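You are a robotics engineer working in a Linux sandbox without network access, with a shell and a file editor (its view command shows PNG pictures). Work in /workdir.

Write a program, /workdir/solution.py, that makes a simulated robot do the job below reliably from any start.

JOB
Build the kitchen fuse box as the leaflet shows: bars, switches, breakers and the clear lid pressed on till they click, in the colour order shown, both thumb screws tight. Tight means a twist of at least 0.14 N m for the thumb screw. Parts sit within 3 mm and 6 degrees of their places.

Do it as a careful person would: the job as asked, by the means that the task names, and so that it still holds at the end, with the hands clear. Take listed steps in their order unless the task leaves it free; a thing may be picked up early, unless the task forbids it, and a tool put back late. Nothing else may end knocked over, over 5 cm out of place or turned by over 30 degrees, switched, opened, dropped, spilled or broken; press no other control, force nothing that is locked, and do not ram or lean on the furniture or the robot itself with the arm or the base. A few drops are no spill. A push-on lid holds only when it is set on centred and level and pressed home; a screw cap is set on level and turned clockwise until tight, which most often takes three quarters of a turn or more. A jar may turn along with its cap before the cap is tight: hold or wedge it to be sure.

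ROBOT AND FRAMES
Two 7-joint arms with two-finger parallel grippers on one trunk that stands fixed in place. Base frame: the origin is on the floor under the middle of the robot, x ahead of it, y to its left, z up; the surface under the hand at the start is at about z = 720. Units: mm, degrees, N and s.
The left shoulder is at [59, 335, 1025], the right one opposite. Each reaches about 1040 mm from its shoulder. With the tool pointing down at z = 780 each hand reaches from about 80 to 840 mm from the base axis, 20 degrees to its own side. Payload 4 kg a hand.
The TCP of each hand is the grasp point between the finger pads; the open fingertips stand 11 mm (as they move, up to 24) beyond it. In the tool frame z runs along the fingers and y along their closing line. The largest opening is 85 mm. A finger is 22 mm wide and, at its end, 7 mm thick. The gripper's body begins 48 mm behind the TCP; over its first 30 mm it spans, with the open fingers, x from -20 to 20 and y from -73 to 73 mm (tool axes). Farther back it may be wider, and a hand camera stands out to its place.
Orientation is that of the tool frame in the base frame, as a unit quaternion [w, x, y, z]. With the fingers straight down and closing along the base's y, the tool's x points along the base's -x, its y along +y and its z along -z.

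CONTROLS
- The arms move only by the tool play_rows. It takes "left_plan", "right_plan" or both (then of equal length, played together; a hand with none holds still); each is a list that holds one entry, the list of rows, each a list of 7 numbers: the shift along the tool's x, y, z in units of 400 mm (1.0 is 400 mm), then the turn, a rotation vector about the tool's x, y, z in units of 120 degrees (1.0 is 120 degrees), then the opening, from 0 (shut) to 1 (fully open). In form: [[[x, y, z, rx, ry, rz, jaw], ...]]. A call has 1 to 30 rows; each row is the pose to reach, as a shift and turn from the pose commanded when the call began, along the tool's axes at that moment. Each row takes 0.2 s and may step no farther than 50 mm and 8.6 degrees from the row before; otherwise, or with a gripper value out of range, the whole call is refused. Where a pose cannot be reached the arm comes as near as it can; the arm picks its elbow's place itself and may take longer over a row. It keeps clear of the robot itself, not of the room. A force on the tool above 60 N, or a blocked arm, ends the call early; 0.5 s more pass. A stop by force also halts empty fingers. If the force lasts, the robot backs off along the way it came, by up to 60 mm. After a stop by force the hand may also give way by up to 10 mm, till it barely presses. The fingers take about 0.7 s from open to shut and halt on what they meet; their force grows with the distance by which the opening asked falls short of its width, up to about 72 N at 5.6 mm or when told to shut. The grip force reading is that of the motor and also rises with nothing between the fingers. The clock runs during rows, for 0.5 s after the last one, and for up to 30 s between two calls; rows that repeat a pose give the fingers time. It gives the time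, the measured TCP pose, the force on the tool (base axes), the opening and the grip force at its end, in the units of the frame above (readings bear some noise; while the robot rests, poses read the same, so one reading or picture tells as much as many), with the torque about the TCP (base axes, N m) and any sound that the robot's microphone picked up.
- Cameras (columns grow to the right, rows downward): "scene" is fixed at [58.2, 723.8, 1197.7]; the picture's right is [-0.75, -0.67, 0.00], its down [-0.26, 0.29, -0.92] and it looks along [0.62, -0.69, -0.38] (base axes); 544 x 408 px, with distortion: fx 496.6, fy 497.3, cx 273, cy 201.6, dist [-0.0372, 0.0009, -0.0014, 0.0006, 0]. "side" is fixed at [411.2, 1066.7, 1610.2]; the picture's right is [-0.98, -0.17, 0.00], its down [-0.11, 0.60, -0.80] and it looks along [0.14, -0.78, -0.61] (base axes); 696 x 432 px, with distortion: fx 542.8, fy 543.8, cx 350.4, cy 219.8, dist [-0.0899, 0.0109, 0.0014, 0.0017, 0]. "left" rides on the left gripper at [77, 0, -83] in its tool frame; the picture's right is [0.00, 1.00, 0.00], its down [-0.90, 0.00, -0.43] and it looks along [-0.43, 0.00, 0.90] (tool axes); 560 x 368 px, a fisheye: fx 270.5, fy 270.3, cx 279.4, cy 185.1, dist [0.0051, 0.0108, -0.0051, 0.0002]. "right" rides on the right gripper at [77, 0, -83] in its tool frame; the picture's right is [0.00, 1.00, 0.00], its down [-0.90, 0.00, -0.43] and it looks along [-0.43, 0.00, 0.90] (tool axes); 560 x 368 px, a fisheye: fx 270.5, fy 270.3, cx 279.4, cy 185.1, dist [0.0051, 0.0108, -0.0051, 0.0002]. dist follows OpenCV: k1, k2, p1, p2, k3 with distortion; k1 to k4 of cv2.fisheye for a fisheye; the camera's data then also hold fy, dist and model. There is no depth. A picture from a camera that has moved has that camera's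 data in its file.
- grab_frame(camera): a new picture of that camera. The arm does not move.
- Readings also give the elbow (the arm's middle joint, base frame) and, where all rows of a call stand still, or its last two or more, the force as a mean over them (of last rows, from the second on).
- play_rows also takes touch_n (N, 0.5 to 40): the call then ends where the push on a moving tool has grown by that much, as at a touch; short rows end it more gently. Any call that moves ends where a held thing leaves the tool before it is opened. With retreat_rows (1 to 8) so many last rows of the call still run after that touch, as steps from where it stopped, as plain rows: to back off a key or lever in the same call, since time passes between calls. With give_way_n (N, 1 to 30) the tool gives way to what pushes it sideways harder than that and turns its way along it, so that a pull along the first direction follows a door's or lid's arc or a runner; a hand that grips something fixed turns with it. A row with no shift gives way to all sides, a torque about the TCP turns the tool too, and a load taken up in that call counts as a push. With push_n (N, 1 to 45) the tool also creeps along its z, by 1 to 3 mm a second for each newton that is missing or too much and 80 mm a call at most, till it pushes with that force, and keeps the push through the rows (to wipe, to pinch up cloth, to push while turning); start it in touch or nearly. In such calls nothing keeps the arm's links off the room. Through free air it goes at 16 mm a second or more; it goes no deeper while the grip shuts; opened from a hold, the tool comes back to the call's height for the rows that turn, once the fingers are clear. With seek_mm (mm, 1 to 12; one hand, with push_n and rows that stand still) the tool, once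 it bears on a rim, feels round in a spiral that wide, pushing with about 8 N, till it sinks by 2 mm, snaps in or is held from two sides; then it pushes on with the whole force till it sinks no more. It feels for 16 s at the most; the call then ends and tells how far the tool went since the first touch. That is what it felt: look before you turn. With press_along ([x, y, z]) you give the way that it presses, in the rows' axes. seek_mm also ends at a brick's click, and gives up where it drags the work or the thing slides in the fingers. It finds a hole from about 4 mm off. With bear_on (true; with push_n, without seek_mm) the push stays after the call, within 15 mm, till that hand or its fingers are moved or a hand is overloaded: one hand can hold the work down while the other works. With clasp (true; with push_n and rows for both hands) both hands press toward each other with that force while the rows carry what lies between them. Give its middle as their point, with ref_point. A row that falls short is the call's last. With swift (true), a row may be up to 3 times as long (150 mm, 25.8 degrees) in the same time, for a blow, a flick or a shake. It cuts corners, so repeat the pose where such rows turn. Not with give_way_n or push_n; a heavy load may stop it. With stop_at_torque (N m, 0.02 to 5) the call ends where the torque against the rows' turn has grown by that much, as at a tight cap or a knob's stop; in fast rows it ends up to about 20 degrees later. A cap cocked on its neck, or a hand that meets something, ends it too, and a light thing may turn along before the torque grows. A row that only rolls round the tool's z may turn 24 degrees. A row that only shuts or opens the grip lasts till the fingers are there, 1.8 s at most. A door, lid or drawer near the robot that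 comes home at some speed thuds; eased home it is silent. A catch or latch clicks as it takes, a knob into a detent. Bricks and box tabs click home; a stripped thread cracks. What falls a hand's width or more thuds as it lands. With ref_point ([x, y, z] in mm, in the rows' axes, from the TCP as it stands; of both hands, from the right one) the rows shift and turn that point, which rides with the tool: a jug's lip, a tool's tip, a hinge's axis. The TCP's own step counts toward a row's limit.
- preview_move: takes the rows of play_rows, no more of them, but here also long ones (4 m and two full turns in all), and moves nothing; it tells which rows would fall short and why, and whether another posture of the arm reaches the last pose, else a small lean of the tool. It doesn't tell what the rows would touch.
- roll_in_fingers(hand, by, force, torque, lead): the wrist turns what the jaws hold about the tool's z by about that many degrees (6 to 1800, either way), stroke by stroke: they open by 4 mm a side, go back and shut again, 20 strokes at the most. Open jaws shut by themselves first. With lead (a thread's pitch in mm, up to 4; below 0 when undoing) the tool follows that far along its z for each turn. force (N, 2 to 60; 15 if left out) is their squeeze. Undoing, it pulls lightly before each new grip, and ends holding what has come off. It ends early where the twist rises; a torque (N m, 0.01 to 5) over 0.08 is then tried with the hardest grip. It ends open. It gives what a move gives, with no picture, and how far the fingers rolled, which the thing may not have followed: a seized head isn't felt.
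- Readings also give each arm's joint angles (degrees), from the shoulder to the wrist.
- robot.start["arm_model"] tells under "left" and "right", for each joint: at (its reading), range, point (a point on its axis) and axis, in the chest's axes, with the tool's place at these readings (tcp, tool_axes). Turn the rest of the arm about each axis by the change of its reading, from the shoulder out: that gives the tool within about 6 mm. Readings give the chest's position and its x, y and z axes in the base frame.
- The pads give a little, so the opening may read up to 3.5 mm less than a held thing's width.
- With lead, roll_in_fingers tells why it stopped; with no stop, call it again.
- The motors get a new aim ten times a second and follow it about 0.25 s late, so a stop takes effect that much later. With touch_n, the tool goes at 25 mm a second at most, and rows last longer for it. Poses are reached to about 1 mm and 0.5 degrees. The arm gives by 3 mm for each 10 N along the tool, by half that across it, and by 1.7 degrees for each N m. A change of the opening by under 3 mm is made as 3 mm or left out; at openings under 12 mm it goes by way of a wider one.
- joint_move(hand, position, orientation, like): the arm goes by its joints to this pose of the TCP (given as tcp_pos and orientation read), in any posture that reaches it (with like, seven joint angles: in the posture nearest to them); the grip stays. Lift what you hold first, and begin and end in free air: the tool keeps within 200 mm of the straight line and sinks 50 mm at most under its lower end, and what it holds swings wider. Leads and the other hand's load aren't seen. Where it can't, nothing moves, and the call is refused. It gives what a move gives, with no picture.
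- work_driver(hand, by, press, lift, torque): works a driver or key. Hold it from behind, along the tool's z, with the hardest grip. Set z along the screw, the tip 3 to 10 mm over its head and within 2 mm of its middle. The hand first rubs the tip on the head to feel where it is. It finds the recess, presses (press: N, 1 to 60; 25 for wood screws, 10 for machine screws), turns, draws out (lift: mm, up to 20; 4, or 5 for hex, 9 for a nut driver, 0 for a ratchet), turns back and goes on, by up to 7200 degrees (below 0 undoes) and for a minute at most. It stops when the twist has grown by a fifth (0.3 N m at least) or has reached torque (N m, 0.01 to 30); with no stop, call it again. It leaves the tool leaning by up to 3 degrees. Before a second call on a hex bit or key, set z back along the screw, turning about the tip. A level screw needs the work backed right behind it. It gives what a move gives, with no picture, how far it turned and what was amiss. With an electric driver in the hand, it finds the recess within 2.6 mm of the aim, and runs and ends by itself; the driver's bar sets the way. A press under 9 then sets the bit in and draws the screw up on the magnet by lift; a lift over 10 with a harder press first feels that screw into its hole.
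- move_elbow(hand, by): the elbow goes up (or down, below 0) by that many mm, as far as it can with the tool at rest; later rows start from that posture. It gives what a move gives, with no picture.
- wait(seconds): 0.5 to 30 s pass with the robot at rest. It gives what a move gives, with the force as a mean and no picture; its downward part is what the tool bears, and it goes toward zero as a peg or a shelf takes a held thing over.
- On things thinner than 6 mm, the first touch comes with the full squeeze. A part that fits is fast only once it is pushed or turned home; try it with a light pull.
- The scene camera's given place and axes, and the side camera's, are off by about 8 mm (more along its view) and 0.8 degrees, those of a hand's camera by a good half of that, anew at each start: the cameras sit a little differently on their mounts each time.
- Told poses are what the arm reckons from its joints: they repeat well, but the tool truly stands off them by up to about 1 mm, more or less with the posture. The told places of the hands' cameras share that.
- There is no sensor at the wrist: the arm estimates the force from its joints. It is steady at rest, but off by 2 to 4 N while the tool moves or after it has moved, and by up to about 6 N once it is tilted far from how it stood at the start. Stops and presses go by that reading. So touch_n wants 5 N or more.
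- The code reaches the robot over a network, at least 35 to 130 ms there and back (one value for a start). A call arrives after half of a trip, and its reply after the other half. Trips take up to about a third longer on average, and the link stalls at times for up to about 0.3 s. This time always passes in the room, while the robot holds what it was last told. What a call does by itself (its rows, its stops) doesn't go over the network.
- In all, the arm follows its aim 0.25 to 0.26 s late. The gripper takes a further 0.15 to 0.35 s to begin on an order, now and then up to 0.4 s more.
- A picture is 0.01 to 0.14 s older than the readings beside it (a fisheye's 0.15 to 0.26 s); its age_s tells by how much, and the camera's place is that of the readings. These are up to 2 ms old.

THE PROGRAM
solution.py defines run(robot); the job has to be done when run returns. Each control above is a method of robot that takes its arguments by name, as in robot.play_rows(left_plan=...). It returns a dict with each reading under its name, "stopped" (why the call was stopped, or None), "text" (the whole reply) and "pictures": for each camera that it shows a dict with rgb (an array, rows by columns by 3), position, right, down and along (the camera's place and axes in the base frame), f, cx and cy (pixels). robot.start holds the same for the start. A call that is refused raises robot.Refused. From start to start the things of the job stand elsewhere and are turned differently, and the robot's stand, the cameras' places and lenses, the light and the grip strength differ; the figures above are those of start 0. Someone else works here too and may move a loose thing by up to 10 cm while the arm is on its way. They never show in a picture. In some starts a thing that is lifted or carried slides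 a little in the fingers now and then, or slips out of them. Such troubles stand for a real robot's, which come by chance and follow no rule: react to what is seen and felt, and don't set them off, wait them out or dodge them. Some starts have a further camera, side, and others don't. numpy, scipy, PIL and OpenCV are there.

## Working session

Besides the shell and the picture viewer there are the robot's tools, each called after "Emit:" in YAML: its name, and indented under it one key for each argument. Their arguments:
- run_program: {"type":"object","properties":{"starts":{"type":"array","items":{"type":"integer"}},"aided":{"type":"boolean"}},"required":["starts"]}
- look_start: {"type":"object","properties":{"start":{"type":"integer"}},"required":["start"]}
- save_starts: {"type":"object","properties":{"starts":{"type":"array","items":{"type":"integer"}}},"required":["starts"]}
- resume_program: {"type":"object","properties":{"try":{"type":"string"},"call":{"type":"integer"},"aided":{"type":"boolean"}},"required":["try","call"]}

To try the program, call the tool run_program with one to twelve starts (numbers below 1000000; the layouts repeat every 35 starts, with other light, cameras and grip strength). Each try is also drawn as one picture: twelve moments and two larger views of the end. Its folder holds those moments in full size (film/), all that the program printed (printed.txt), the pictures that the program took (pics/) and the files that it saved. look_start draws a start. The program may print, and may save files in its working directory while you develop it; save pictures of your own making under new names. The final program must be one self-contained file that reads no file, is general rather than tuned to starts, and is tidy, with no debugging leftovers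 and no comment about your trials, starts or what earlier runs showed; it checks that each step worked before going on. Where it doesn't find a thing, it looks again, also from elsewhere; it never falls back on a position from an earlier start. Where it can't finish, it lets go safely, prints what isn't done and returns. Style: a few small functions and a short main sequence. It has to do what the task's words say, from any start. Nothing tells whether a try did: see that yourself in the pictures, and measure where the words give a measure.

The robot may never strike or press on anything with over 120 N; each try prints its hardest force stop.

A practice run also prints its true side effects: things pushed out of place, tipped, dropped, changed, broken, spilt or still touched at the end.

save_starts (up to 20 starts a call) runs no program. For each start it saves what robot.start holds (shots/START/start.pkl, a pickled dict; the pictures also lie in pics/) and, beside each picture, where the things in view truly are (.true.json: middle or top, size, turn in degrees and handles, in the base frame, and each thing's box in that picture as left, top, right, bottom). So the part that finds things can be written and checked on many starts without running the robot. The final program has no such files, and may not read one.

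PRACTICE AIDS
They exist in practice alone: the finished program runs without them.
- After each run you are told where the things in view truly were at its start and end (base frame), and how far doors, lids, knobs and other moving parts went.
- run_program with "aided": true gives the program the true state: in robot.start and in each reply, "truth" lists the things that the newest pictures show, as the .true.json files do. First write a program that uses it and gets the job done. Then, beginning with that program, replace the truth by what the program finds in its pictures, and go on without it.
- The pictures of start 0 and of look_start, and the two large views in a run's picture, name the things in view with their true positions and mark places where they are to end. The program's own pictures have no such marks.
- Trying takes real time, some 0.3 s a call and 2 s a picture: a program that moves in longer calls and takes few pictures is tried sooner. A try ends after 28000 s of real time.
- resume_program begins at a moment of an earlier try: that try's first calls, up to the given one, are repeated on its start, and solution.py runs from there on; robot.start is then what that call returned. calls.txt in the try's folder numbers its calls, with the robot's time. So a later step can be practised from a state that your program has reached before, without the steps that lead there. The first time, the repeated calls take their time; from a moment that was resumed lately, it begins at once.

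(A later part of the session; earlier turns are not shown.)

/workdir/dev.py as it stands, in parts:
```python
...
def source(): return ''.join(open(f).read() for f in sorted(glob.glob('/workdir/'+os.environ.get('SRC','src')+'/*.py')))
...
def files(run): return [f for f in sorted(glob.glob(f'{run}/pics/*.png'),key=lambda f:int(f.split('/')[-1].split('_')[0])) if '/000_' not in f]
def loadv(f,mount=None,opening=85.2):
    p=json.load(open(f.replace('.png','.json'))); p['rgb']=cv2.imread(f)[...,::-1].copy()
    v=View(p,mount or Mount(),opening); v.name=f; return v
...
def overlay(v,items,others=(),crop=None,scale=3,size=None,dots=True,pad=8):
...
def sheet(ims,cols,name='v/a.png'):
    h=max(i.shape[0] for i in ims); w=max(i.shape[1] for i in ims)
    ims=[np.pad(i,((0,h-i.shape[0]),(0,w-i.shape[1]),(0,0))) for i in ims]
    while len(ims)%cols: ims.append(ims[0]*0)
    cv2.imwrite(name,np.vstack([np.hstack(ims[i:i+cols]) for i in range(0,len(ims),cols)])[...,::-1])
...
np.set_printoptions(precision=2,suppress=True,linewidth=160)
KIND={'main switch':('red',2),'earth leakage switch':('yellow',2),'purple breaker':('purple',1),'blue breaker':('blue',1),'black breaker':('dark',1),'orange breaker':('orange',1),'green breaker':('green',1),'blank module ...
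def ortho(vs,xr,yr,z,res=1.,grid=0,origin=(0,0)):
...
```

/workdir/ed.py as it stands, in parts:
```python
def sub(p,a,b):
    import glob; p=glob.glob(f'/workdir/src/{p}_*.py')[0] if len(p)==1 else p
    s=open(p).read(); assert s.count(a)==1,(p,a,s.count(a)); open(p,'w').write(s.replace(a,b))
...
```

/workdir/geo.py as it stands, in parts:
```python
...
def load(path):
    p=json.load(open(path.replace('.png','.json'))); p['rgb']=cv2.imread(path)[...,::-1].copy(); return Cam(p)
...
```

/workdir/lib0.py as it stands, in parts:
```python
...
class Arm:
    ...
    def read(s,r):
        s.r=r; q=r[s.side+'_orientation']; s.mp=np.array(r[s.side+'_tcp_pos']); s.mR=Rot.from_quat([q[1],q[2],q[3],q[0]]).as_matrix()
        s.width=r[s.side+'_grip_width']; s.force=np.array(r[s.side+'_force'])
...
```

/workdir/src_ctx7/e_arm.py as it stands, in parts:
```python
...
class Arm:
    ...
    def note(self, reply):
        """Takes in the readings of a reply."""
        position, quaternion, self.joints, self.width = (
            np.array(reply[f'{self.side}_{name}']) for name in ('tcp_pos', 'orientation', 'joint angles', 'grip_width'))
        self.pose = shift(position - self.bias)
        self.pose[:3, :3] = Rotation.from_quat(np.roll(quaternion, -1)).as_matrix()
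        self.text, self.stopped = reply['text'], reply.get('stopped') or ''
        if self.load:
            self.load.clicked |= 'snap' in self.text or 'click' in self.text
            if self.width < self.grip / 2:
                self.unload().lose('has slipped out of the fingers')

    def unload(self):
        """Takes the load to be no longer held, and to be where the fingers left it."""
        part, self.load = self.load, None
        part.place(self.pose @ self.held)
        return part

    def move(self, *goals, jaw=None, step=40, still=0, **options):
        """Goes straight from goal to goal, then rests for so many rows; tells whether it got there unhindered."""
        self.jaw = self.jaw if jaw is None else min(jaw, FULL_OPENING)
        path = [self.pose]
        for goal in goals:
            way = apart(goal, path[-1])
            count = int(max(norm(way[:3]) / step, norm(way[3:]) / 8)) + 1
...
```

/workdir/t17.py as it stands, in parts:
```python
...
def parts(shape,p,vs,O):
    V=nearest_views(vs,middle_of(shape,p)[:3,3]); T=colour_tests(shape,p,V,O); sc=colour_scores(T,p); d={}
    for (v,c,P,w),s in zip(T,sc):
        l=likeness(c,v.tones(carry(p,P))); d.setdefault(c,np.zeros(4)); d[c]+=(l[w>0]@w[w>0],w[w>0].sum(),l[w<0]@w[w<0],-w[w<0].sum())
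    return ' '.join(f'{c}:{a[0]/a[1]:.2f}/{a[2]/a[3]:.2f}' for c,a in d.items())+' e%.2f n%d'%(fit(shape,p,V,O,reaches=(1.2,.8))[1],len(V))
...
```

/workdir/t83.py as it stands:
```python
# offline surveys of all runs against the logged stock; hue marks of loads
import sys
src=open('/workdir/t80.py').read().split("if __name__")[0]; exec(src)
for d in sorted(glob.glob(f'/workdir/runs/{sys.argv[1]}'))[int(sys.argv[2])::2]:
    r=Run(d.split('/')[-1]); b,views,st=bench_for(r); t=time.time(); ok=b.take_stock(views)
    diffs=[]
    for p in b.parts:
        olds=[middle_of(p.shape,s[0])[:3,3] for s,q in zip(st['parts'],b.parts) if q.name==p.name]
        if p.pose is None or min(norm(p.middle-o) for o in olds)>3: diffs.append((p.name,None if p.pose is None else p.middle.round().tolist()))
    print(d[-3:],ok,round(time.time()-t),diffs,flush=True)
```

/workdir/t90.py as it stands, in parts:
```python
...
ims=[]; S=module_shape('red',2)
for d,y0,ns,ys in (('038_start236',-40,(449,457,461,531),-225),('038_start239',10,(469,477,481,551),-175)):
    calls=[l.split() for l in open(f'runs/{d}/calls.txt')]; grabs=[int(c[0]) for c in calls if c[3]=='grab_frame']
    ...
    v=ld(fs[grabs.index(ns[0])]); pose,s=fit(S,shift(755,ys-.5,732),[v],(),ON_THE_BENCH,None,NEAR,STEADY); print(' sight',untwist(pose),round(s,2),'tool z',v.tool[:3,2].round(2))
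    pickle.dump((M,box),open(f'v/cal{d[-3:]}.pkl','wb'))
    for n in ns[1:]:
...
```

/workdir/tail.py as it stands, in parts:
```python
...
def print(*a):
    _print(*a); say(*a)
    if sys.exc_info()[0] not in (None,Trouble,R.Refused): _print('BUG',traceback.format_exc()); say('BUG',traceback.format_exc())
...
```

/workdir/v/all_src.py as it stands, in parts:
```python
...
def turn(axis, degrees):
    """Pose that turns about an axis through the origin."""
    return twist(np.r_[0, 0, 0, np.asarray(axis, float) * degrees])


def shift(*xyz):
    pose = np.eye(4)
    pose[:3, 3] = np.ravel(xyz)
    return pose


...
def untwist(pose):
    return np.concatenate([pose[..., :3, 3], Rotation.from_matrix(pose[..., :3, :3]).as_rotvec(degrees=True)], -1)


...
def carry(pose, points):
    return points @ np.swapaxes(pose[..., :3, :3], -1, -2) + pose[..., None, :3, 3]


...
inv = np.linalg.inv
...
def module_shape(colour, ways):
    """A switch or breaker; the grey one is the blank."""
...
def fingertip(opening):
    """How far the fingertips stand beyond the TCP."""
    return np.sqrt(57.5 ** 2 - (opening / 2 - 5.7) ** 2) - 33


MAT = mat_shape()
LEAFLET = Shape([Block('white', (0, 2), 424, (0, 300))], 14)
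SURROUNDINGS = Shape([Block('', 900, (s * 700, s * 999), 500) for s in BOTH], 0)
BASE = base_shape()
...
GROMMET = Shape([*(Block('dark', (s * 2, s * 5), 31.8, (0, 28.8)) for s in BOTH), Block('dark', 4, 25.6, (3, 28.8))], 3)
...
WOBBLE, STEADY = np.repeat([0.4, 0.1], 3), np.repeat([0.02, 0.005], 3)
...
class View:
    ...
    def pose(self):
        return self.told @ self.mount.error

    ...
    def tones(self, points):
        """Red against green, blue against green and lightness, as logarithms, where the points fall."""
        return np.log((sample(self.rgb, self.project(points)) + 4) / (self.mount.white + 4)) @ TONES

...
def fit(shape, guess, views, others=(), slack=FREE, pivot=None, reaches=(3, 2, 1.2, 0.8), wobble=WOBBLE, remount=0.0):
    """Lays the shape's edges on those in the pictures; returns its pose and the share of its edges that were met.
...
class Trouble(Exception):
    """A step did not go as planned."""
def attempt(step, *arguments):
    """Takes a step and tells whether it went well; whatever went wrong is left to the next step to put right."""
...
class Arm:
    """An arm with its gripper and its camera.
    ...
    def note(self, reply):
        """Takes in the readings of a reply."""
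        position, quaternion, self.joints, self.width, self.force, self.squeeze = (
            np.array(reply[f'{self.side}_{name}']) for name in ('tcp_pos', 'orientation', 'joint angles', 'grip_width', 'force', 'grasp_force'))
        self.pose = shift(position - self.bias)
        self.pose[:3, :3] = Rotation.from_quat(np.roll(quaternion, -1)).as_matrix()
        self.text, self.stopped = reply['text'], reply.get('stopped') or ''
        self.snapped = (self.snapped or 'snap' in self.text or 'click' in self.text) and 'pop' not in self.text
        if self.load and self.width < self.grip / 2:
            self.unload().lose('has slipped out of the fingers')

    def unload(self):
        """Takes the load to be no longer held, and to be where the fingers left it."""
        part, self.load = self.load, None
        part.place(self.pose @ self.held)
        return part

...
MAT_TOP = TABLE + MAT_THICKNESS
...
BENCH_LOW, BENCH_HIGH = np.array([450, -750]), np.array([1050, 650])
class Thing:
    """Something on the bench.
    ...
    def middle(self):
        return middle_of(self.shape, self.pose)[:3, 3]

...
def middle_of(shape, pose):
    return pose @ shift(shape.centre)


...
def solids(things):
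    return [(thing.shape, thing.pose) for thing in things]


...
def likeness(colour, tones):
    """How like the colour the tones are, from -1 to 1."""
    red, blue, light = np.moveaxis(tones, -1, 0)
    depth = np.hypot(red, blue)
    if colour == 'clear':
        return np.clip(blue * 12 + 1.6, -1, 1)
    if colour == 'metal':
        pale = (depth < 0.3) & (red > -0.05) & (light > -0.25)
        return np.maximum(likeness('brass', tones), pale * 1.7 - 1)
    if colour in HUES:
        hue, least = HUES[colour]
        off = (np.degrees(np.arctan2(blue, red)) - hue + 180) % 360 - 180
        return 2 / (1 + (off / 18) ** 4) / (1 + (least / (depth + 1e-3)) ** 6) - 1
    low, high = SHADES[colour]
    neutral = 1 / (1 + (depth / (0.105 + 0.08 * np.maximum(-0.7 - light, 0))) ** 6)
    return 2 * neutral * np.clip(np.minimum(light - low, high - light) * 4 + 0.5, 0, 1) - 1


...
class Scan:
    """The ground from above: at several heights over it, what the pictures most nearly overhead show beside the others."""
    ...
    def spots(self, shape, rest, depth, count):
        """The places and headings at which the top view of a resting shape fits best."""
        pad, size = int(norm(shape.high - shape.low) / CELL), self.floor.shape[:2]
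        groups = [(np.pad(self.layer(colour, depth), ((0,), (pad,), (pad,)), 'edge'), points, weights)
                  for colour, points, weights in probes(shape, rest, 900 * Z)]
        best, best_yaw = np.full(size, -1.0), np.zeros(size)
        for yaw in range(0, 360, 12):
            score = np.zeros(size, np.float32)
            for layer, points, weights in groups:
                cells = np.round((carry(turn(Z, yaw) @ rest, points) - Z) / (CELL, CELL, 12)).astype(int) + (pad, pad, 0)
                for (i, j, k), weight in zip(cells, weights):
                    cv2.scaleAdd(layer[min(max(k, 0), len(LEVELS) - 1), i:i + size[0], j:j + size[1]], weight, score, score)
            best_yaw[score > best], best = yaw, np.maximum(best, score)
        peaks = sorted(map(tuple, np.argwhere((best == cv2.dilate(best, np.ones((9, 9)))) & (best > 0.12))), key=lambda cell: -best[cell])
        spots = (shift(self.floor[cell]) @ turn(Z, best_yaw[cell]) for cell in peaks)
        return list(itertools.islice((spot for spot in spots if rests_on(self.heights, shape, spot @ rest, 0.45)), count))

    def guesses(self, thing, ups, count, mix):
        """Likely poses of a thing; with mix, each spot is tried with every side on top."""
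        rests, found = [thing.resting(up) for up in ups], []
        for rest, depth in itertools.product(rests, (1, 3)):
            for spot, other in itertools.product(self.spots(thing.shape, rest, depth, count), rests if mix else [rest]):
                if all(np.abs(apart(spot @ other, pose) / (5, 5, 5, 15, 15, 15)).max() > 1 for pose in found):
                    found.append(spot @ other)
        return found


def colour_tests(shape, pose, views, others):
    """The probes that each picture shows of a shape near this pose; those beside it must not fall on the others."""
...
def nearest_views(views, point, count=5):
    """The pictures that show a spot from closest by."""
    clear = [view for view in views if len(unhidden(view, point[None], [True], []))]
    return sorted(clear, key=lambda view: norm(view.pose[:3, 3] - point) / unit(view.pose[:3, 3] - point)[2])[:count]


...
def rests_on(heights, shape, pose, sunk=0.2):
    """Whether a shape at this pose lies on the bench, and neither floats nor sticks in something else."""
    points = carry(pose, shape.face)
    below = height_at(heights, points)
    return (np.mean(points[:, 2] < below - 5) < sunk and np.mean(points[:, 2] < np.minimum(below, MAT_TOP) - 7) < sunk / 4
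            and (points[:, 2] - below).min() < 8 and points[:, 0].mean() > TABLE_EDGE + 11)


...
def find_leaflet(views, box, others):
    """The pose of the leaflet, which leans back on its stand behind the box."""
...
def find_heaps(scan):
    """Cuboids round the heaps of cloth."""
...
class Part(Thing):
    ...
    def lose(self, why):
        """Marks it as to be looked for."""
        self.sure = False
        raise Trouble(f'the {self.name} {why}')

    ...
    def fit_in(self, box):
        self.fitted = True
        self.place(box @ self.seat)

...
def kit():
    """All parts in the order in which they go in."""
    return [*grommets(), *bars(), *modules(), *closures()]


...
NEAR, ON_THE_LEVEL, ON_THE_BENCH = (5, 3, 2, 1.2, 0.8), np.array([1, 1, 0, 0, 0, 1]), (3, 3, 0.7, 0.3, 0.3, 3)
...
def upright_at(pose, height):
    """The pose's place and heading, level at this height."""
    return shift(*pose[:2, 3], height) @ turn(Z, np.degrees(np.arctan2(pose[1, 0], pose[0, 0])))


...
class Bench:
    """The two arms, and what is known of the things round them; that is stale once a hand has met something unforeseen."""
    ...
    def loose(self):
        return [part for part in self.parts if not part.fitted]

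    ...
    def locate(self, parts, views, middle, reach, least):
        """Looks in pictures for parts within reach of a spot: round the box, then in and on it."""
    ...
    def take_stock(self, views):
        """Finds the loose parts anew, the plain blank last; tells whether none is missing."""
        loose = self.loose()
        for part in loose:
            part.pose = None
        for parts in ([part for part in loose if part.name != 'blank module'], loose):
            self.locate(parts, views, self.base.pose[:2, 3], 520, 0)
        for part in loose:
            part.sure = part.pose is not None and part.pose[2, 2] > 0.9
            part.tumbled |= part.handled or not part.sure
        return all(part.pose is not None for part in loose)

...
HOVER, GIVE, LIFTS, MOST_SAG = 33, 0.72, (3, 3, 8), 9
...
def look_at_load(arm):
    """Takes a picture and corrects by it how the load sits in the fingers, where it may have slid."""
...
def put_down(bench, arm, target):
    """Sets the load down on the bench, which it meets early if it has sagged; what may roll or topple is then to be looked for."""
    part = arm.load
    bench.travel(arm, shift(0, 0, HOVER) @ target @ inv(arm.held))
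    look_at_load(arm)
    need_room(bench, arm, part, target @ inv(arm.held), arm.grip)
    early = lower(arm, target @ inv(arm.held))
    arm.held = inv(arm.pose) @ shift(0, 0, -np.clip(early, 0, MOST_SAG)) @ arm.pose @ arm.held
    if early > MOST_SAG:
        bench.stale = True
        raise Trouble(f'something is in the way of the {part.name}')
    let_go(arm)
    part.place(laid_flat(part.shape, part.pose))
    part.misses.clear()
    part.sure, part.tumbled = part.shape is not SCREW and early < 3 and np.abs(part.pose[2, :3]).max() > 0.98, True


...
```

```bash
cd /workdir && cat > t95.py <<'E'
exec(open('/workdir/dev.py').read())
out=pickle.load(open('v/tones.pkl','rb'))
d='038_start233'
calls=[l.split() for l in open(f'runs/{d}/calls.txt')]; grabs=[int(c[0]) for c in calls if c[3]=='grab_frame']
fs=files(f'runs/{d}')[-len(grabs):]; M,box=pickle.load(open('v/cal233.pkl','rb')); ld=lambda f,o=85.2:loadv(f,M['left' if 'left' in f else 'right'],o)
true=shift(538.2,58.8,732)@turn(Z,-14.5)
for lo in (0,22,49,67):
    vs=nearest_views([ld(f) for f in fs[lo:lo+12]],true[:3,3]); out[f'233.{lo}']=[(0,v.tones(carry(true,p)),w) for v,c,p,w in colour_tests(GROMMET,true,vs,[])]
    print(lo,'beside',np.median(np.vstack([t[w<0] for i,t,w in out[f'233.{lo}']]),0),'on',np.percentile(np.vstack([t[w>0] for i,t,w in out[f'233.{lo}']]),[25,50,75],axis=0).T.round(2).tolist())
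print('beside',np.array([np.median(np.vstack([t[w<0] for i,t,w in rec if i in(0,1,2)]),0) for rec in out.values()]).T)
def like(t,k,high,tol):
    red,blue,light=t.T; depth=np.hypot(red,np.minimum(blue,blue*k))
    return 1/(1+(depth/(tol+0.08*np.maximum(-0.7-light,0)))**6)*np.clip((high-light)*4+.5,0,1)
for k,high,tol in [(1,-.25,.105),(.5,-.25,.105),(.4,-.25,.105),(.5,-.15,.105),(.5,-.1,.105),(.5,-.15,.125),(1,-.15,.13)]:
    res={}
    for name,rec in out.items():
        for i in (0,1,2,16,17):
            own=[(t,w) for j,t,w in rec if j==i]
            if own:
                t,w=np.vstack([o[0] for o in own]),np.concatenate([o[1] for o in own]); h=like(t,k,high,tol)
                res[name,i]=h@w.clip(0)/w.clip(0).sum()-h@(-w).clip(0)/(-w).clip(0).sum()
    g=[v for (n,i),v in res.items() if i<3 and '.' not in n]; s=[v for (n,i),v in res.items() if i>3]
    print(k,high,tol,'233',np.array([v for (n,i),v in res.items() if '.' in n]),'grommets',np.percentile(g,[0,10,50]),'screws',np.percentile(s,[0,10,50]))
E
OMP_NUM_THREADS=1 python3 t95.py
```

```text
0 beside [-0.08 -0.13 -0.34] on [[-0.07, -0.05, -0.04], [0.01, 0.06, 0.1], [-0.51, -0.36, -0.24]]
22 beside [-0.08 -0.16 -0.29] on [[-0.07, -0.05, -0.04], [0.05, 0.08, 0.1], [-0.44, -0.31, -0.21]]
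49 beside [-0.07 -0.14 -0.46] on [[-0.06, -0.05, -0.03], [0.03, 0.07, 0.1], [-0.63, -0.41, -0.31]]
67 beside [-0.07 -0.13 -0.39] on [[-0.07, -0.06, -0.04], [0.02, 0.07, 0.1], [-0.52, -0.39, -0.29]]
beside [[ 0.1   0.06  0.07  0.08  0.06 -0.04 -0.01  0.09  0.1   0.11  0.07  0.04  0.1  -0.02 -0.05  0.1   0.09  0.04  0.1   0.06  0.05  0.09  0.04  0.11 -0.08 -0.08
  -0.07 -0.07]
 [-0.18 -0.21 -0.2  -0.22 -0.2  -0.2  -0.19 -0.2  -0.2  -0.21 -0.22 -0.19 -0.21 -0.19 -0.18 -0.21 -0.19 -0.2  -0.21 -0.18 -0.2  -0.19 -0.2  -0.21 -0.13 -0.16
  -0.14 -0.13]
 [-0.34 -0.46 -0.41 -0.39 -0.39 -0.46 -0.38 -0.39 -0.42 -0.31 -0.44 -0.49 -0.28 -0.42 -0.46 -0.39 -0.32 -0.38 -0.28 -0.25 -0.45 -0.49 -0.43 -0.37 -0.34 -0.29
  -0.46 -0.39]]
1 -0.25 0.105 233 [0.36 0.34 0.44 0.38] grommets [0.56 0.68 0.76] screws [0.46 0.57 0.68]
0.5 -0.25 0.105 233 [0.48 0.49 0.6  0.55] grommets [0.61 0.69 0.77] screws [0.46 0.57 0.69]
0.4 -0.25 0.105 233 [0.5  0.51 0.61 0.57] grommets [0.61 0.69 0.77] screws [0.46 0.57 0.69]
0.5 -0.15 0.105 233 [0.55 0.62 0.65 0.58] grommets [0.62 0.71 0.77] screws [0.45 0.58 0.7 ]
0.5 -0.1 0.105 233 [0.58 0.67 0.66 0.58] grommets [0.63 0.71 0.77] screws [0.45 0.58 0.7 ]
0.5 -0.15 0.125 233 [0.51 0.61 0.62 0.56] grommets [0.62 0.71 0.77] screws [0.48 0.6  0.67]
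1 -0.15 0.13 233 [0.39 0.47 0.49 0.42] grommets [0.61 0.7  0.76] screws [0.49 0.59 0.65]
```

```bash
cd /workdir && cat ed.py && python3 - <<'E'
exec(open('/workdir/ed.py').read())
sub('f','''    """How like the colour the tones are, from -1 to 1."""''','''    """How like the colour the tones are, from -1 to 1; daylight may tinge a neutral shade blue."""''')
sub('f','''    neutral = 1 / (1 + (depth / (0.105''','''    tinge = np.hypot(red, np.minimum(blue, blue / 2))
    neutral = 1 / (1 + (tinge / (0.105''')
sub('e','''        if self.load and self.width < self.grip / 2:
            self.unload().lose('has slipped out of the fingers')
''','''        if self.load:
            self.mind_load()

    def mind_load(self):
        """Tells by the opening whether the load has dropped, or has slid until the fingertips caught a narrower end of it."""
        if self.width < self.grip / 2:
            self.unload().lose('has slipped out of the fingers')
        if self.width < self.grip - 4:
            self.grip = float(self.width)
            top = carry(self.pose @ self.held, self.load.shape.corners)[:, 2].max()
            self.sag(top - (self.pose @ shift(0, 0, fingertip(self.grip) - 6))[2, 3])
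            raise Trouble(f'the {self.load.name} has slid in the fingers')

    def sag(self, by):
        """Takes the load to hang lower in the fingers by so much."""
        self.held = inv(self.pose) @ shift(0, 0, -max(by, 0)) @ self.pose @ self.held
''')
sub('k','''    arm.held = inv(arm.pose) @ shift(0, 0, -np.clip(early, 0, MOST_SAG)) @ arm.pose @ arm.held
''','''    arm.sag(min(early, MOST_SAG))
''')
E
diff -r src_ctx15 src; cat > t96.py <<'E'
# offline stock-taking on every overview of 233 (first two grommets gone after the second)
exec(open('/workdir/dev.py').read())
d='038_start233'
calls=[l.split() for l in open(f'runs/{d}/calls.txt')]; grabs=[int(c[0]) for c in calls if c[3]=='grab_frame']
fs=files(f'runs/{d}')[-len(grabs):]; M,box=pickle.load(open('v/cal233.pkl','rb')); ld=lambda f,o=85.2:loadv(f,M['left' if 'left' in f else 'right'],o)
box=upright_at(box,732)
for lo in map(int,sys.argv[1:]):
    views=[ld(f) for f in fs[lo:lo+12]]
    b=Bench.__new__(Bench); b.parts=kit(); b.mat,b.base=Thing('mat',MAT,box),Thing('base',BASE,box)
    class A: load=None
    b.arms=[A(),A()]
    b.scenery=[Thing('leaflet',LEAFLET,find_leaflet(views,box,solids([b.base]))[0]),Thing('clutter',SURROUNDINGS,box),*find_heaps(Scan(views,[b.mat],[],BENCH_LOW,BENCH_HIGH))]
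    if lo>40: b.parts[0].fit_in(box); b.parts[1].fit_in(box)
    t=time.time(); ok=b.take_stock(views)
    print(lo,ok,round(time.time()-t),[(p.name[:7],None if p.pose is None else p.middle.round().astype(int).tolist()) for p in b.loose() if p.pose is None or p.name in('grommet','thumb screw','blank module')],flush=True)
E
export OMP_NUM_THREADS=1; (SRC=src_ctx15 timeout 550 python3 t96.py 0 49 67 79 98 > v/o1.txt 2>&1 &) ; timeout 550 python3 t96.py 0 49 67 79 98 > v/o2.txt 2>&1; sleep 20; echo OLD; cat v/o1.txt; echo NEW; cat v/o2.txt
```

```text
def sub(p,a,b):
    import glob; p=glob.glob(f'/workdir/src/{p}_*.py')[0] if len(p)==1 else p
    s=open(p).read(); assert s.count(a)==1,(p,a,s.count(a)); open(p,'w').write(s.replace(a,b))
def between(p,a,b,new):
    import glob; p=glob.glob(f'/workdir/src/{p}_*.py')[0] if len(p)==1 else p
    s=open(p).read(); i=s.index(a); j=s.index(b,i) if b else len(s); open(p,'w').write(s[:i]+new+s[j:])
diff -r src_ctx15/e_arm.py src/e_arm.py
46c46,51
<         if self.load and self.width < self.grip / 2:
---
>         if self.load:
>             self.mind_load()
> 
>     def mind_load(self):
>         """Tells by the opening whether the load has dropped, or has slid until the fingertips caught a narrower end of it."""
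>         if self.width < self.grip / 2:
47a53,61
>         if self.width < self.grip - 4:
>             self.grip = float(self.width)
>             top = carry(self.pose @ self.held, self.load.shape.corners)[:, 2].max()
>             self.sag(top - (self.pose @ shift(0, 0, fingertip(self.grip) - 6))[2, 3])
>             raise Trouble(f'the {self.load.name} has slid in the fingers')
> 
>     def sag(self, by):
>         """Takes the load to hang lower in the fingers by so much."""
>         self.held = inv(self.pose) @ shift(0, 0, -max(by, 0)) @ self.pose @ self.held
diff -r src_ctx15/f_bench.py src/f_bench.py
89c89
<     """How like the colour the tones are, from -1 to 1."""
---
>     """How like the colour the tones are, from -1 to 1; daylight may tinge a neutral shade blue."""
102c102,103
<     neutral = 1 / (1 + (depth / (0.105 + 0.08 * np.maximum(-0.7 - light, 0))) ** 6)
---
>     tinge = np.hypot(red, np.minimum(blue, blue / 2))
>     neutral = 1 / (1 + (tinge / (0.105 + 0.08 * np.maximum(-0.7 - light, 0))) ** 6)
diff -r src_ctx15/k_skills.py src/k_skills.py
86c86
<     arm.held = inv(arm.pose) @ shift(0, 0, -np.clip(early, 0, MOST_SAG)) @ arm.pose @ arm.held
---
>     arm.sag(min(early, MOST_SAG))
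OLD
0 True 57 [('grommet', [551, -278, 746]), ('grommet', [541, -55, 746]), ('grommet', [809, -382, 757]), ('blank m', [819, -370, 753]), ('thumb s', [570, -185, 742]), ('thumb s', [824, -209, 730])]
49 True 49 [('grommet', [819, -347, 742]), ('blank m', [819, -370, 753]), ('thumb s', [572, -186, 742]), ('thumb s', [825, -209, 730])]
67 False 73 [('grommet', None), ('blank m', [818, -370, 753]), ('thumb s', [572, -187, 742]), ('thumb s', [824, -210, 730])]
79 False 74 [('grommet', None), ('blank m', [819, -369, 753]), ('thumb s', [572, -187, 742]), ('thumb s', [825, -210, 730])]
98 True 54 [('grommet', [820, -366, 744]), ('blank m', [819, -370, 753]), ('thumb s', [572, -187, 742]), ('thumb s', [824, -210, 730])]
NEW
0 True 56 [('grommet', [551, -278, 746]), ('grommet', [541, -55, 746]), ('grommet', [811, -385, 749]), ('blank m', [819, -370, 753]), ('thumb s', [570, -185, 742]), ('thumb s', [824, -209, 730])]
49 True 45 [('grommet', [539, 59, 746]), ('blank m', [819, -370, 753]), ('thumb s', [572, -186, 742]), ('thumb s', [825, -209, 730])]
67 True 100 [('grommet', [808, -390, 739]), ('blank m', [818, -370, 753]), ('thumb s', [572, -187, 742]), ('thumb s', [824, -210, 730])]
79 True 57 [('grommet', [538, 57, 746]), ('blank m', [819, -369, 753]), ('thumb s', [572, -187, 742]), ('thumb s', [825, -210, 730])]
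98 True 57 [('grommet', [539, 60, 746]), ('blank m', [819, -370, 753]), ('thumb s', [572, -187, 742]), ('thumb s', [824, -210, 730])]
```

```bash
cd /workdir && python3 - <<'E'
exec(open('/workdir/ed.py').read())
sub('j','''        """Finds the loose parts anew, the plain blank last; tells whether none is missing."""''','''        """Finds the loose parts anew, last those that others may be mistaken for; tells whether none is missing."""''')
sub('j','''        for parts in ([part for part in loose if part.name != 'blank module'], loose):
            self.locate(parts, views, self.base.pose[:2, 3], 520, 0)
''','''        for later in (('blank module', 'grommet', 'thumb screw'), ('grommet', 'thumb screw'), ()):
            self.locate([part for part in loose if part.name not in later], views, self.base.pose[:2, 3], 520, 0)
''')
E
export OMP_NUM_THREADS=1; (timeout 560 python3 t96.py 0 22 49 67 79 > v/o1.txt 2>&1 &) ; timeout 560 python3 t96.py 98 111 130 148 160 > v/o2.txt 2>&1; sleep 15; cat v/o1.txt v/o2.txt
```

```text
0 False 60 [('grommet', [551, -278, 746]), ('grommet', [541, -55, 746]), ('grommet', None), ('blank m', [819, -370, 753]), ('thumb s', [570, -185, 742]), ('thumb s', [824, -209, 730])]
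22 True 57 [('grommet', [551, -278, 746]), ('grommet', [537, -54, 741]), ('grommet', [538, 59, 746]), ('blank m', [819, -369, 753]), ('thumb s', [570, -185, 742]), ('thumb s', [824, -209, 730])]
49 True 46 [('grommet', [539, 59, 746]), ('blank m', [819, -370, 753]), ('thumb s', [572, -186, 742]), ('thumb s', [825, -209, 730])]
98 True 48 [('grommet', [539, 60, 746]), ('blank m', [819, -370, 753]), ('thumb s', [572, -187, 742]), ('thumb s', [824, -210, 730])]
111 False 64 [('grommet', None), ('blank m', [819, -370, 753]), ('thumb s', [572, -187, 742]), ('thumb s', [825, -210, 730])]
130 True 38 [('grommet', [539, 60, 746]), ('blank m', [818, -370, 753]), ('thumb s', [572, -187, 742]), ('thumb s', [824, -209, 730])]
148 True 46 [('grommet', [539, 59, 746]), ('blank m', [819, -370, 753]), ('thumb s', [572, -187, 742]), ('thumb s', [825, -210, 730])]
160 True 44 [('grommet', [538, 59, 746]), ('blank m', [819, -369, 753]), ('thumb s', [572, -187, 742]), ('thumb s', [824, -209, 730])]
```

```bash
cd /workdir && cat v/o1.txt | tail -2; cat > t97.py <<'E'
src=open('/workdir/t96.py').read().split('for lo in map')
exec(src[0])
np.set_printoptions(precision=1)
_ref=refine
def refine(shape,guess,views,others):
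    pose,mark=_ref(shape,guess,views,others)
    g=middle_of(shape,guess)[:3,3]
    if shape is GROMMET:
        yaw=lambda p:round(np.degrees(np.arctan2(p[1,1],p[0,1]))%180)
        if abs(g[0]-540)<30 and -90<g[1]<90: print('   ',g.round(),guess[2,:3].round(),yaw(guess),'->',middle_of(shape,pose)[:3,3].round(),pose[2,:3].round(1),yaw(pose),round(mark,2))
        elif mark>.3: print('    other',middle_of(shape,pose)[:3,3].round(),round(mark,2))
    return pose,mark
_spots=Scan.spots
def spots(s,shape,rest,depth,count):
    r=_spots(s,shape,rest,depth,count)
    if shape is GROMMET: print('  spots',rest[2,:3].round(),depth,count,[x[:2,3].round().astype(int).tolist() for x in r])
    return r
Scan.spots=spots
exec('for lo in map'+src[1])
E
export OMP_NUM_THREADS=1; (timeout 560 python3 t97.py 0 > v/o1.txt 2>&1 &) ; timeout 560 python3 t97.py 111 > v/o2.txt 2>&1; sleep 5; cat v/o1.txt v/o2.txt
```

```text
49 True 46 [('grommet', [539, 59, 746]), ('blank m', [819, -370, 753]), ('thumb s', [572, -186, 742]), ('thumb s', [825, -209, 730])]
67 True 97 [('grommet', [538, 57, 748]), ('blank m', [818, -370, 753]), ('thumb s', [572, -187, 742]), ('thumb s', [824, -210, 730])]
  spots [0. 0. 1.] 1 4 [[540, -55], [552, -277], [576, -175], [813, -211]]
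  spots [0. 0. 1.] 3 4 [[540, -55], [552, -277], [489, 362], [780, 407]]
  spots [1. 0. 0.] 1 4 [[573, -181], [540, -52], [549, -280], [549, 374]]
  spots [1. 0. 0.] 3 4 [[552, -277], [540, -55], [573, -181], [798, 404]]
    [540. -55. 747.] [0. 0. 1.] 90 -> [541. -55. 745.] [-0.  0.  1.] 90 0.56
    other [ 551. -279.  744.] 0.6
    other [ 551. -278.  744.] 0.6
    [540. -52. 737.] [1. 0. 0.] 42 -> [541. -55. 755.] [-0.  -0.7  0.7] 93 0.4
    [541. -55. 755.] [-0. -1.  1.] 93 -> [541. -54. 741.] [-0.  -0.6  0.8] 89 0.47
    other [ 551. -280.  743.] 0.34
    other [ 551. -277.  741.] 0.34
    other [ 552. -276.  744.] 0.33
    other [ 551. -276.  742.] 0.33
    [540. -55. 737.] [1. 0. 0.] 138 -> [543. -55. 749.] [ 1.  -0.   0.1] 134 0.23
  spots [0. 0. 1.] 1 3 [[813, -211], [921, 365], [633, 362]]
  spots [0. 0. 1.] 3 3 [[489, 362], [780, 407], [552, 389]]
  spots [1. 0. 0.] 1 3 [[549, 374], [633, 365], [816, -208]]
  spots [1. 0. 0.] 3 3 [[798, 404], [816, -208], [828, 401]]
  spots [0. 0. 1.] 1 4 [[921, 365], [633, 362], [579, 362], [765, 362]]
  spots [0. 0. 1.] 3 4 [[489, 362], [780, 407], [552, 389], [831, 398]]
  spots [1. 0. 0.] 1 4 [[549, 374], [633, 365], [828, 401], [576, 362]]
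  spots [1. 0. 0.] 3 4 [[798, 404], [828, 401], [693, 404], [549, 383]]
  spots [0. 1. 0.] 1 4 [[921, 365], [630, 362], [663, 359], [780, 362]]
  spots [0. 1. 0.] 3 4 [[492, 359], [783, 404], [828, 401], [552, 386]]
0 False 76 [('grommet', [551, -278, 746]), ('grommet', [541, -55, 746]), ('grommet', None), ('blank m', [819, -370, 753]), ('thumb s', [570, -185, 742]), ('thumb s', [824, -209, 730])]
  spots [0. 0. 1.] 1 2 [[576, -181], [813, -211]]
  spots [0. 0. 1.] 3 2 [[507, 356], [579, -181]]
  spots [1. 0. 0.] 1 2 [[579, -178], [687, 368]]
  spots [1. 0. 0.] 3 2 [[576, -178], [834, 395]]
    other [ 573. -182.  738.] 0.31
    other [ 574. -177.  738.] 0.31
    other [ 571. -184.  736.] 0.32
  spots [0. 0. 1.] 1 3 [[897, 362], [690, 380], [534, 359]]
  spots [0. 0. 1.] 3 3 [[507, 356], [822, 401], [858, 392]]
  spots [1. 0. 0.] 1 3 [[687, 368], [570, 368], [858, 395]]
  spots [1. 0. 0.] 3 3 [[834, 395], [570, 386], [723, 398]]
  spots [0. 0. 1.] 1 4 [[897, 362], [690, 380], [534, 359], [789, 362]]
  spots [0. 0. 1.] 3 4 [[507, 356], [822, 401], [858, 392], [573, 383]]
  spots [1. 0. 0.] 1 4 [[687, 368], [570, 368], [858, 395], [540, 62]]
  spots [1. 0. 0.] 3 4 [[834, 395], [570, 386], [723, 398], [900, 428]]
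  spots [0. 1. 0.] 1 4 [[948, 362], [798, 359], [546, 356], [675, 359]]
  spots [0. 1. 0.] 3 4 [[510, 356], [471, 239], [471, 26], [471, 110]]
    [540.  62. 747.] [0. 0. 1.] 138 -> [539.  67. 745.] [0.1 0.1 1. ] 134 0.21
    [540.  62. 737.] [1. 0. 0.] 138 -> [536.  60. 736.] [ 0.9 -0.4 -0.3] 131 0.23
    [540.  62. 748.] [0. 1. 0.] 138 -> [538.  62. 741.] [-0.1  1.   0. ] 49 0.21
    other [903. 425. 722.] 0.31
    other [457. 232. 743.] 0.33
    other [454.  24. 736.] 0.36
    other [457. 100. 745.] 0.3
    other [455. 117. 737.] 0.31
111 False 77 [('grommet', None), ('blank m', [819, -370, 753]), ('thumb s', [572, -187, 742]), ('thumb s', [825, -210, 730])]
```

```bash
cd /workdir && cat > t98.py <<'E'
src=open('/workdir/t96.py').read().split('for lo in map')
exec(src[0])
import inspect
code=source(); i=code.index('    def spots('); j=code.index('    def guesses(')
import textwrap
exec(textwrap.dedent(code[i:j]).replace('    spots = (shift','    if shape is GROMMET: print(rest[2,:3].round(),depth,[(*self.floor[c][:2].astype(int).tolist(),round(best[c],2).item()) for c in peaks if rests_on(self.heights,shape,shift(self.floor[c])@turn(Z,best_yaw[c])@rest,.45)][:14] if count==4 else "")\n    spots = (shift'))
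Scan.spots=spots
exec('for lo in map'+src[1])
E
export OMP_NUM_THREADS=1; (timeout 560 python3 t98.py 0 > v/o1.txt 2>&1 &) ; timeout 560 python3 t98.py 111 > v/o2.txt 2>&1; sleep 8; grep '(' v/o1.txt | tail -7 | head -4; grep '(' v/o2.txt | head -4; python3 - <<'E'
exec(open('/workdir/dev.py').read())
d='038_start233'
calls=[l.split() for l in open(f'runs/{d}/calls.txt')]; grabs=[int(c[0]) for c in calls if c[3]=='grab_frame']
fs=files(f'runs/{d}')[-len(grabs):]; M,box=pickle.load(open('v/cal233.pkl','rb')); ld=lambda f,o=85.2:loadv(f,M['left' if 'left' in f else 'right'],o)
sheet([ortho([ld(f) for f in fs[:12]],(430,1000),(-750,650),732,1.,100)],1)
E
```

```text
[0. 0. 1.] 1 [(921, 365, 0.65), (633, 362, 0.65), (579, 362, 0.58), (765, 362, 0.57), (558, 362, 0.57), (693, 362, 0.57), (678, 362, 0.57), (780, 362, 0.57), (729, 362, 0.56), (870, 365, 0.55), (552, 389, 0.5), (516, 362, 0.49), (843, 362, 0.49), (534, 362, 0.49)]
[0. 0. 1.] 3 [(489, 362, 0.55), (780, 407, 0.43), (552, 389, 0.34), (831, 398, 0.32), (690, 407, 0.3), (537, 62, 0.26), (588, 407, 0.25), (570, 410, 0.24), (516, 389, 0.2), (744, -351, 0.19), (477, 428, 0.18), (915, 377, 0.17), (615, -21, 0.16), (729, 365, 0.16)]
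[1. 0. 0.] 1 [(549, 374, 0.43), (633, 365, 0.41), (828, 401, 0.38), (576, 362, 0.35), (699, 362, 0.35), (777, 362, 0.35), (753, 362, 0.34), (501, 374, 0.34), (627, 404, 0.33), (753, 401, 0.33), (666, 365, 0.32), (864, 365, 0.3), (813, 365, 0.3), (540, 56, 0.27)]
[1. 0. 0.] 3 [(798, 404, 0.35), (828, 401, 0.26), (693, 404, 0.25), (549, 383, 0.24), (588, 407, 0.21), (699, 98, 0.19), (537, 65, 0.18), (747, -354, 0.17), (933, 380, 0.17), (501, 428, 0.15), (834, 428, 0.13), (720, 104, 0.13), (672, 371, 0.12)]
[0. 0. 1.] 1 [(897, 362, 0.58), (690, 380, 0.52), (534, 359, 0.52), (789, 362, 0.52), (657, 359, 0.51), (858, 392, 0.51), (726, 362, 0.51), (495, 359, 0.51), (681, 362, 0.51), (606, 359, 0.5), (573, 383, 0.5), (948, 365, 0.5), (564, 359, 0.5), (642, 359, 0.5)]
[0. 0. 1.] 3 [(507, 356, 0.56), (822, 401, 0.42), (858, 392, 0.37), (573, 383, 0.35), (540, 68, 0.34), (726, 398, 0.33), (828, 428, 0.29), (600, 407, 0.27), (618, 407, 0.27), (504, 389, 0.25), (897, 428, 0.24), (645, 407, 0.23), (534, 386, 0.23), (861, 428, 0.23)]
[1. 0. 0.] 1 [(687, 368, 0.39), (570, 368, 0.37), (858, 395, 0.37), (540, 62, 0.36), (765, 395, 0.33), (570, 386, 0.33), (528, 368, 0.33), (642, 368, 0.32), (609, 368, 0.32), (948, 428, 0.3), (636, 404, 0.3), (618, 404, 0.3), (783, 359, 0.28), (732, 359, 0.27)]
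[1. 0. 0.] 3 [(834, 395, 0.37), (570, 386, 0.25), (723, 398, 0.24), (900, 428, 0.24), (846, 428, 0.22), (495, 386, 0.21), (606, 404, 0.2), (540, 62, 0.19), (756, -303, 0.19), (744, -348, 0.17), (645, 404, 0.17), (528, 386, 0.17), (666, 407, 0.16), (498, 425, 0.15)]
```

View /workdir/v/a.png

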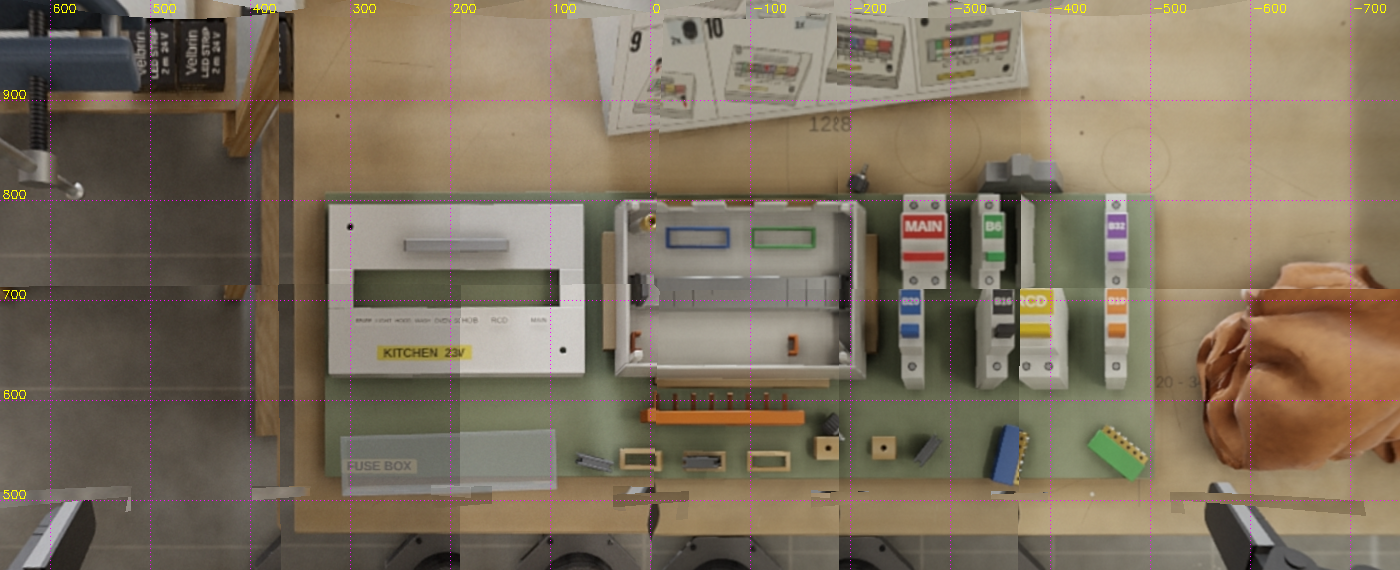

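```bash
cd /workdir && python3 - <<'E'
exec(open('/workdir/ed.py').read())
sub('f','''        """The places and headings at which the top view of a resting shape fits best."""''','''        """The places and headings at which the top view of a resting shape fits best; those off the mat crowd out none on it."""''')
sub('f','''        spots = (shift(self.floor[cell]) @ turn(Z, best_yaw[cell]) for cell in peaks)
        return list(itertools.islice((spot for spot in spots if rests_on(self.heights, shape, spot @ rest, 0.45)), count))
''','''        spots = []
        for spot in (shift(self.floor[cell]) @ turn(Z, best_yaw[cell]) for cell in peaks):
            rivals = sum(other[2, 3] > min(spot[2, 3], MAT_TOP) - 2 for other in spots)
            if rivals < count and rests_on(self.heights, shape, spot @ rest, 0.45):
                spots.append(spot)
        return spots
''')
E
export OMP_NUM_THREADS=1; (timeout 560 python3 t96.py 0 22 49 67 79 > v/o1.txt 2>&1 &) ; timeout 560 python3 t96.py 98 111 130 148 160 > v/o2.txt 2>&1; sleep 45; cat v/o1.txt v/o2.txt
```

```text
0 True 55 [('grommet', [551, -278, 746]), ('grommet', [541, -55, 746]), ('grommet', [539, 58, 746]), ('blank m', [819, -370, 753]), ('thumb s', [570, -185, 742]), ('thumb s', [824, -209, 730])]
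22 True 62 [('grommet', [551, -278, 746]), ('grommet', [540, -54, 746]), ('grommet', [539, 59, 746]), ('blank m', [819, -369, 753]), ('thumb s', [570, -185, 742]), ('thumb s', [824, -209, 730])]
49 True 54 [('grommet', [539, 59, 746]), ('blank m', [819, -370, 753]), ('thumb s', [572, -186, 742]), ('thumb s', [825, -209, 730])]
67 True 61 [('grommet', [538, 57, 746]), ('blank m', [818, -370, 753]), ('thumb s', [572, -187, 742]), ('thumb s', [824, -210, 730])]
79 True 49 [('grommet', [538, 57, 746]), ('blank m', [819, -369, 753]), ('thumb s', [572, -187, 742]), ('thumb s', [825, -210, 730])]
98 True 51 [('grommet', [539, 60, 746]), ('blank m', [819, -370, 753]), ('thumb s', [572, -187, 742]), ('thumb s', [824, -210, 730])]
111 True 68 [('grommet', [539, 58, 746]), ('blank m', [819, -370, 753]), ('thumb s', [572, -187, 742]), ('thumb s', [825, -210, 730])]
130 True 38 [('grommet', [538, 59, 746]), ('blank m', [818, -370, 753]), ('thumb s', [572, -187, 742]), ('thumb s', [824, -209, 730])]
148 True 49 [('grommet', [539, 60, 746]), ('blank m', [819, -370, 753]), ('thumb s', [572, -187, 742]), ('thumb s', [825, -210, 730])]
160 True 42 [('grommet', [539, 59, 746]), ('blank m', [819, -369, 753]), ('thumb s', [572, -187, 742]), ('thumb s', [824, -209, 730])]
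```

```bash
cd /workdir && export OMP_NUM_THREADS=1 && cat > t99.py <<'E'
exec(open('/workdir/dev.py').read())
np.set_printoptions(precision=1,suppress=True,linewidth=200)
ims=[]; S=module_shape('red',2)
for d,ns,ys in (('038_start236',(449,457,461),-225),('038_start239',(469,477,481),-175)):
    calls=[l.split() for l in open(f'runs/{d}/calls.txt')]; grabs=[int(c[0]) for c in calls if c[3]=='grab_frame']
    fs=files(f'runs/{d}')[-len(grabs):]; M,box=pickle.load(open(f'v/cal{d[-3:]}.pkl','rb')); ld=lambda f,o=85.2:loadv(f,M['left' if 'left' in f else 'right'],o)
    v=ld(fs[grabs.index(ns[0])]); pose,s=fit(S,shift(755,ys-.5,732),[v],(),ON_THE_BENCH,None,NEAR,STEADY)
    held=inv(shift(0,0,-45)@v.tool)@pose; print('planned',held[:3,3],v.tool[:3,2].round(2))
    for n in ns[1:]:
        v=ld(fs[grabs.index(n)],30.4); a=Arm.__new__(Arm); a.load=Thing('main switch',S); a.held,a.grip,a.width,a.pose=held,35.8,np.array(30.4),v.tool; a.look=lambda:v
        attempt(a.mind_load); h=a.held; look_at_load(a); print('  sagged',h[:3,3],'seen',a.held[:3,3],untwist(v.tool@a.held))
        ims.append(overlay(v,[(S,v.tool@a.held)],crop=(190,70,370,270),scale=2))
sheet(ims,4,'v/b.png')
E
python3 t99.py; (nohup python3 t83.py '03[67]_*' 0 > v/r0.txt 2>&1 &); (nohup python3 t83.py '03[67]_*' 1 > v/r1.txt 2>&1 &)
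```

```text
planned [ 6.1  0.5 70.6] [-0.  0. -1.]
Trouble: the main switch has slid in the fingers
  sagged [ 6.1  0.5 94.2] seen [ 6.  -0.4 94.5] [ 706.7 -119.2  770.4    0.3    0.3   -0.2]
Trouble: the main switch has slid in the fingers
  sagged [ 5.   0.4 94.1] seen [ 6.2 -0.4 95.1] [ 711.6 -119.   741.3    0.    -2.5    0.3]
planned [12.8 -0.  69.7] [ 0. -0. -1.]
Trouble: the main switch has slid in the fingers
  sagged [12.8 -0.  94.3] seen [ 9.8 -0.2 96.2] [703.3 -68.2 769.7   0.2  -0.    0.4]
Trouble: the main switch has slid in the fingers
  sagged [15.4  0.1 94.4] seen [10.3 -0.2 96. ] [696.6 -68.6 743.6   0.3   5.6   0.4]
```

View /workdir/v/b.png

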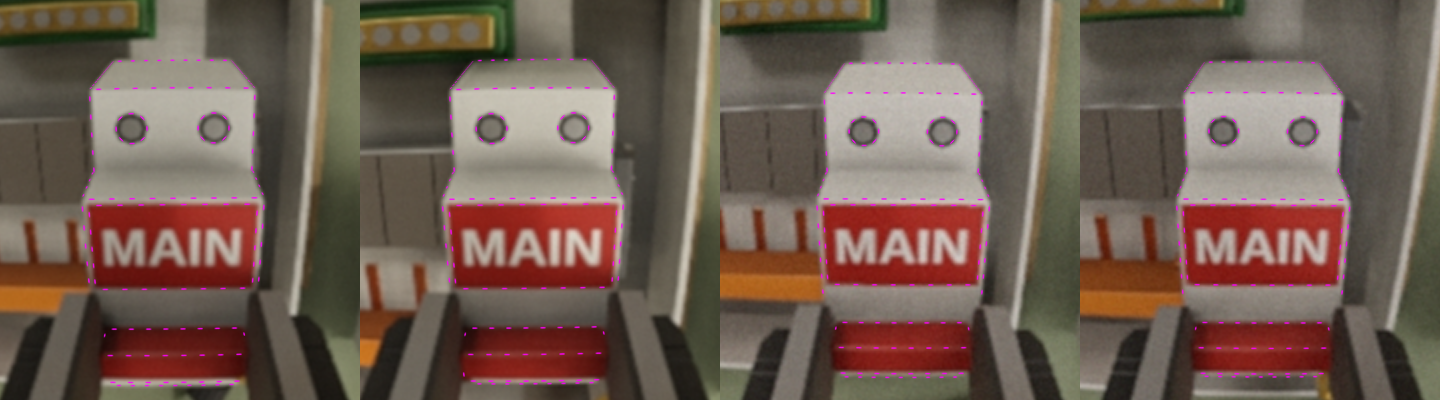

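Emit:
save_starts:
  starts: [236]

```text
shots/236: start.pkl, pics/000_scene.true.json, pics/000_right.true.json, pics/000_left.true.json, pics/000_side.true.json
```

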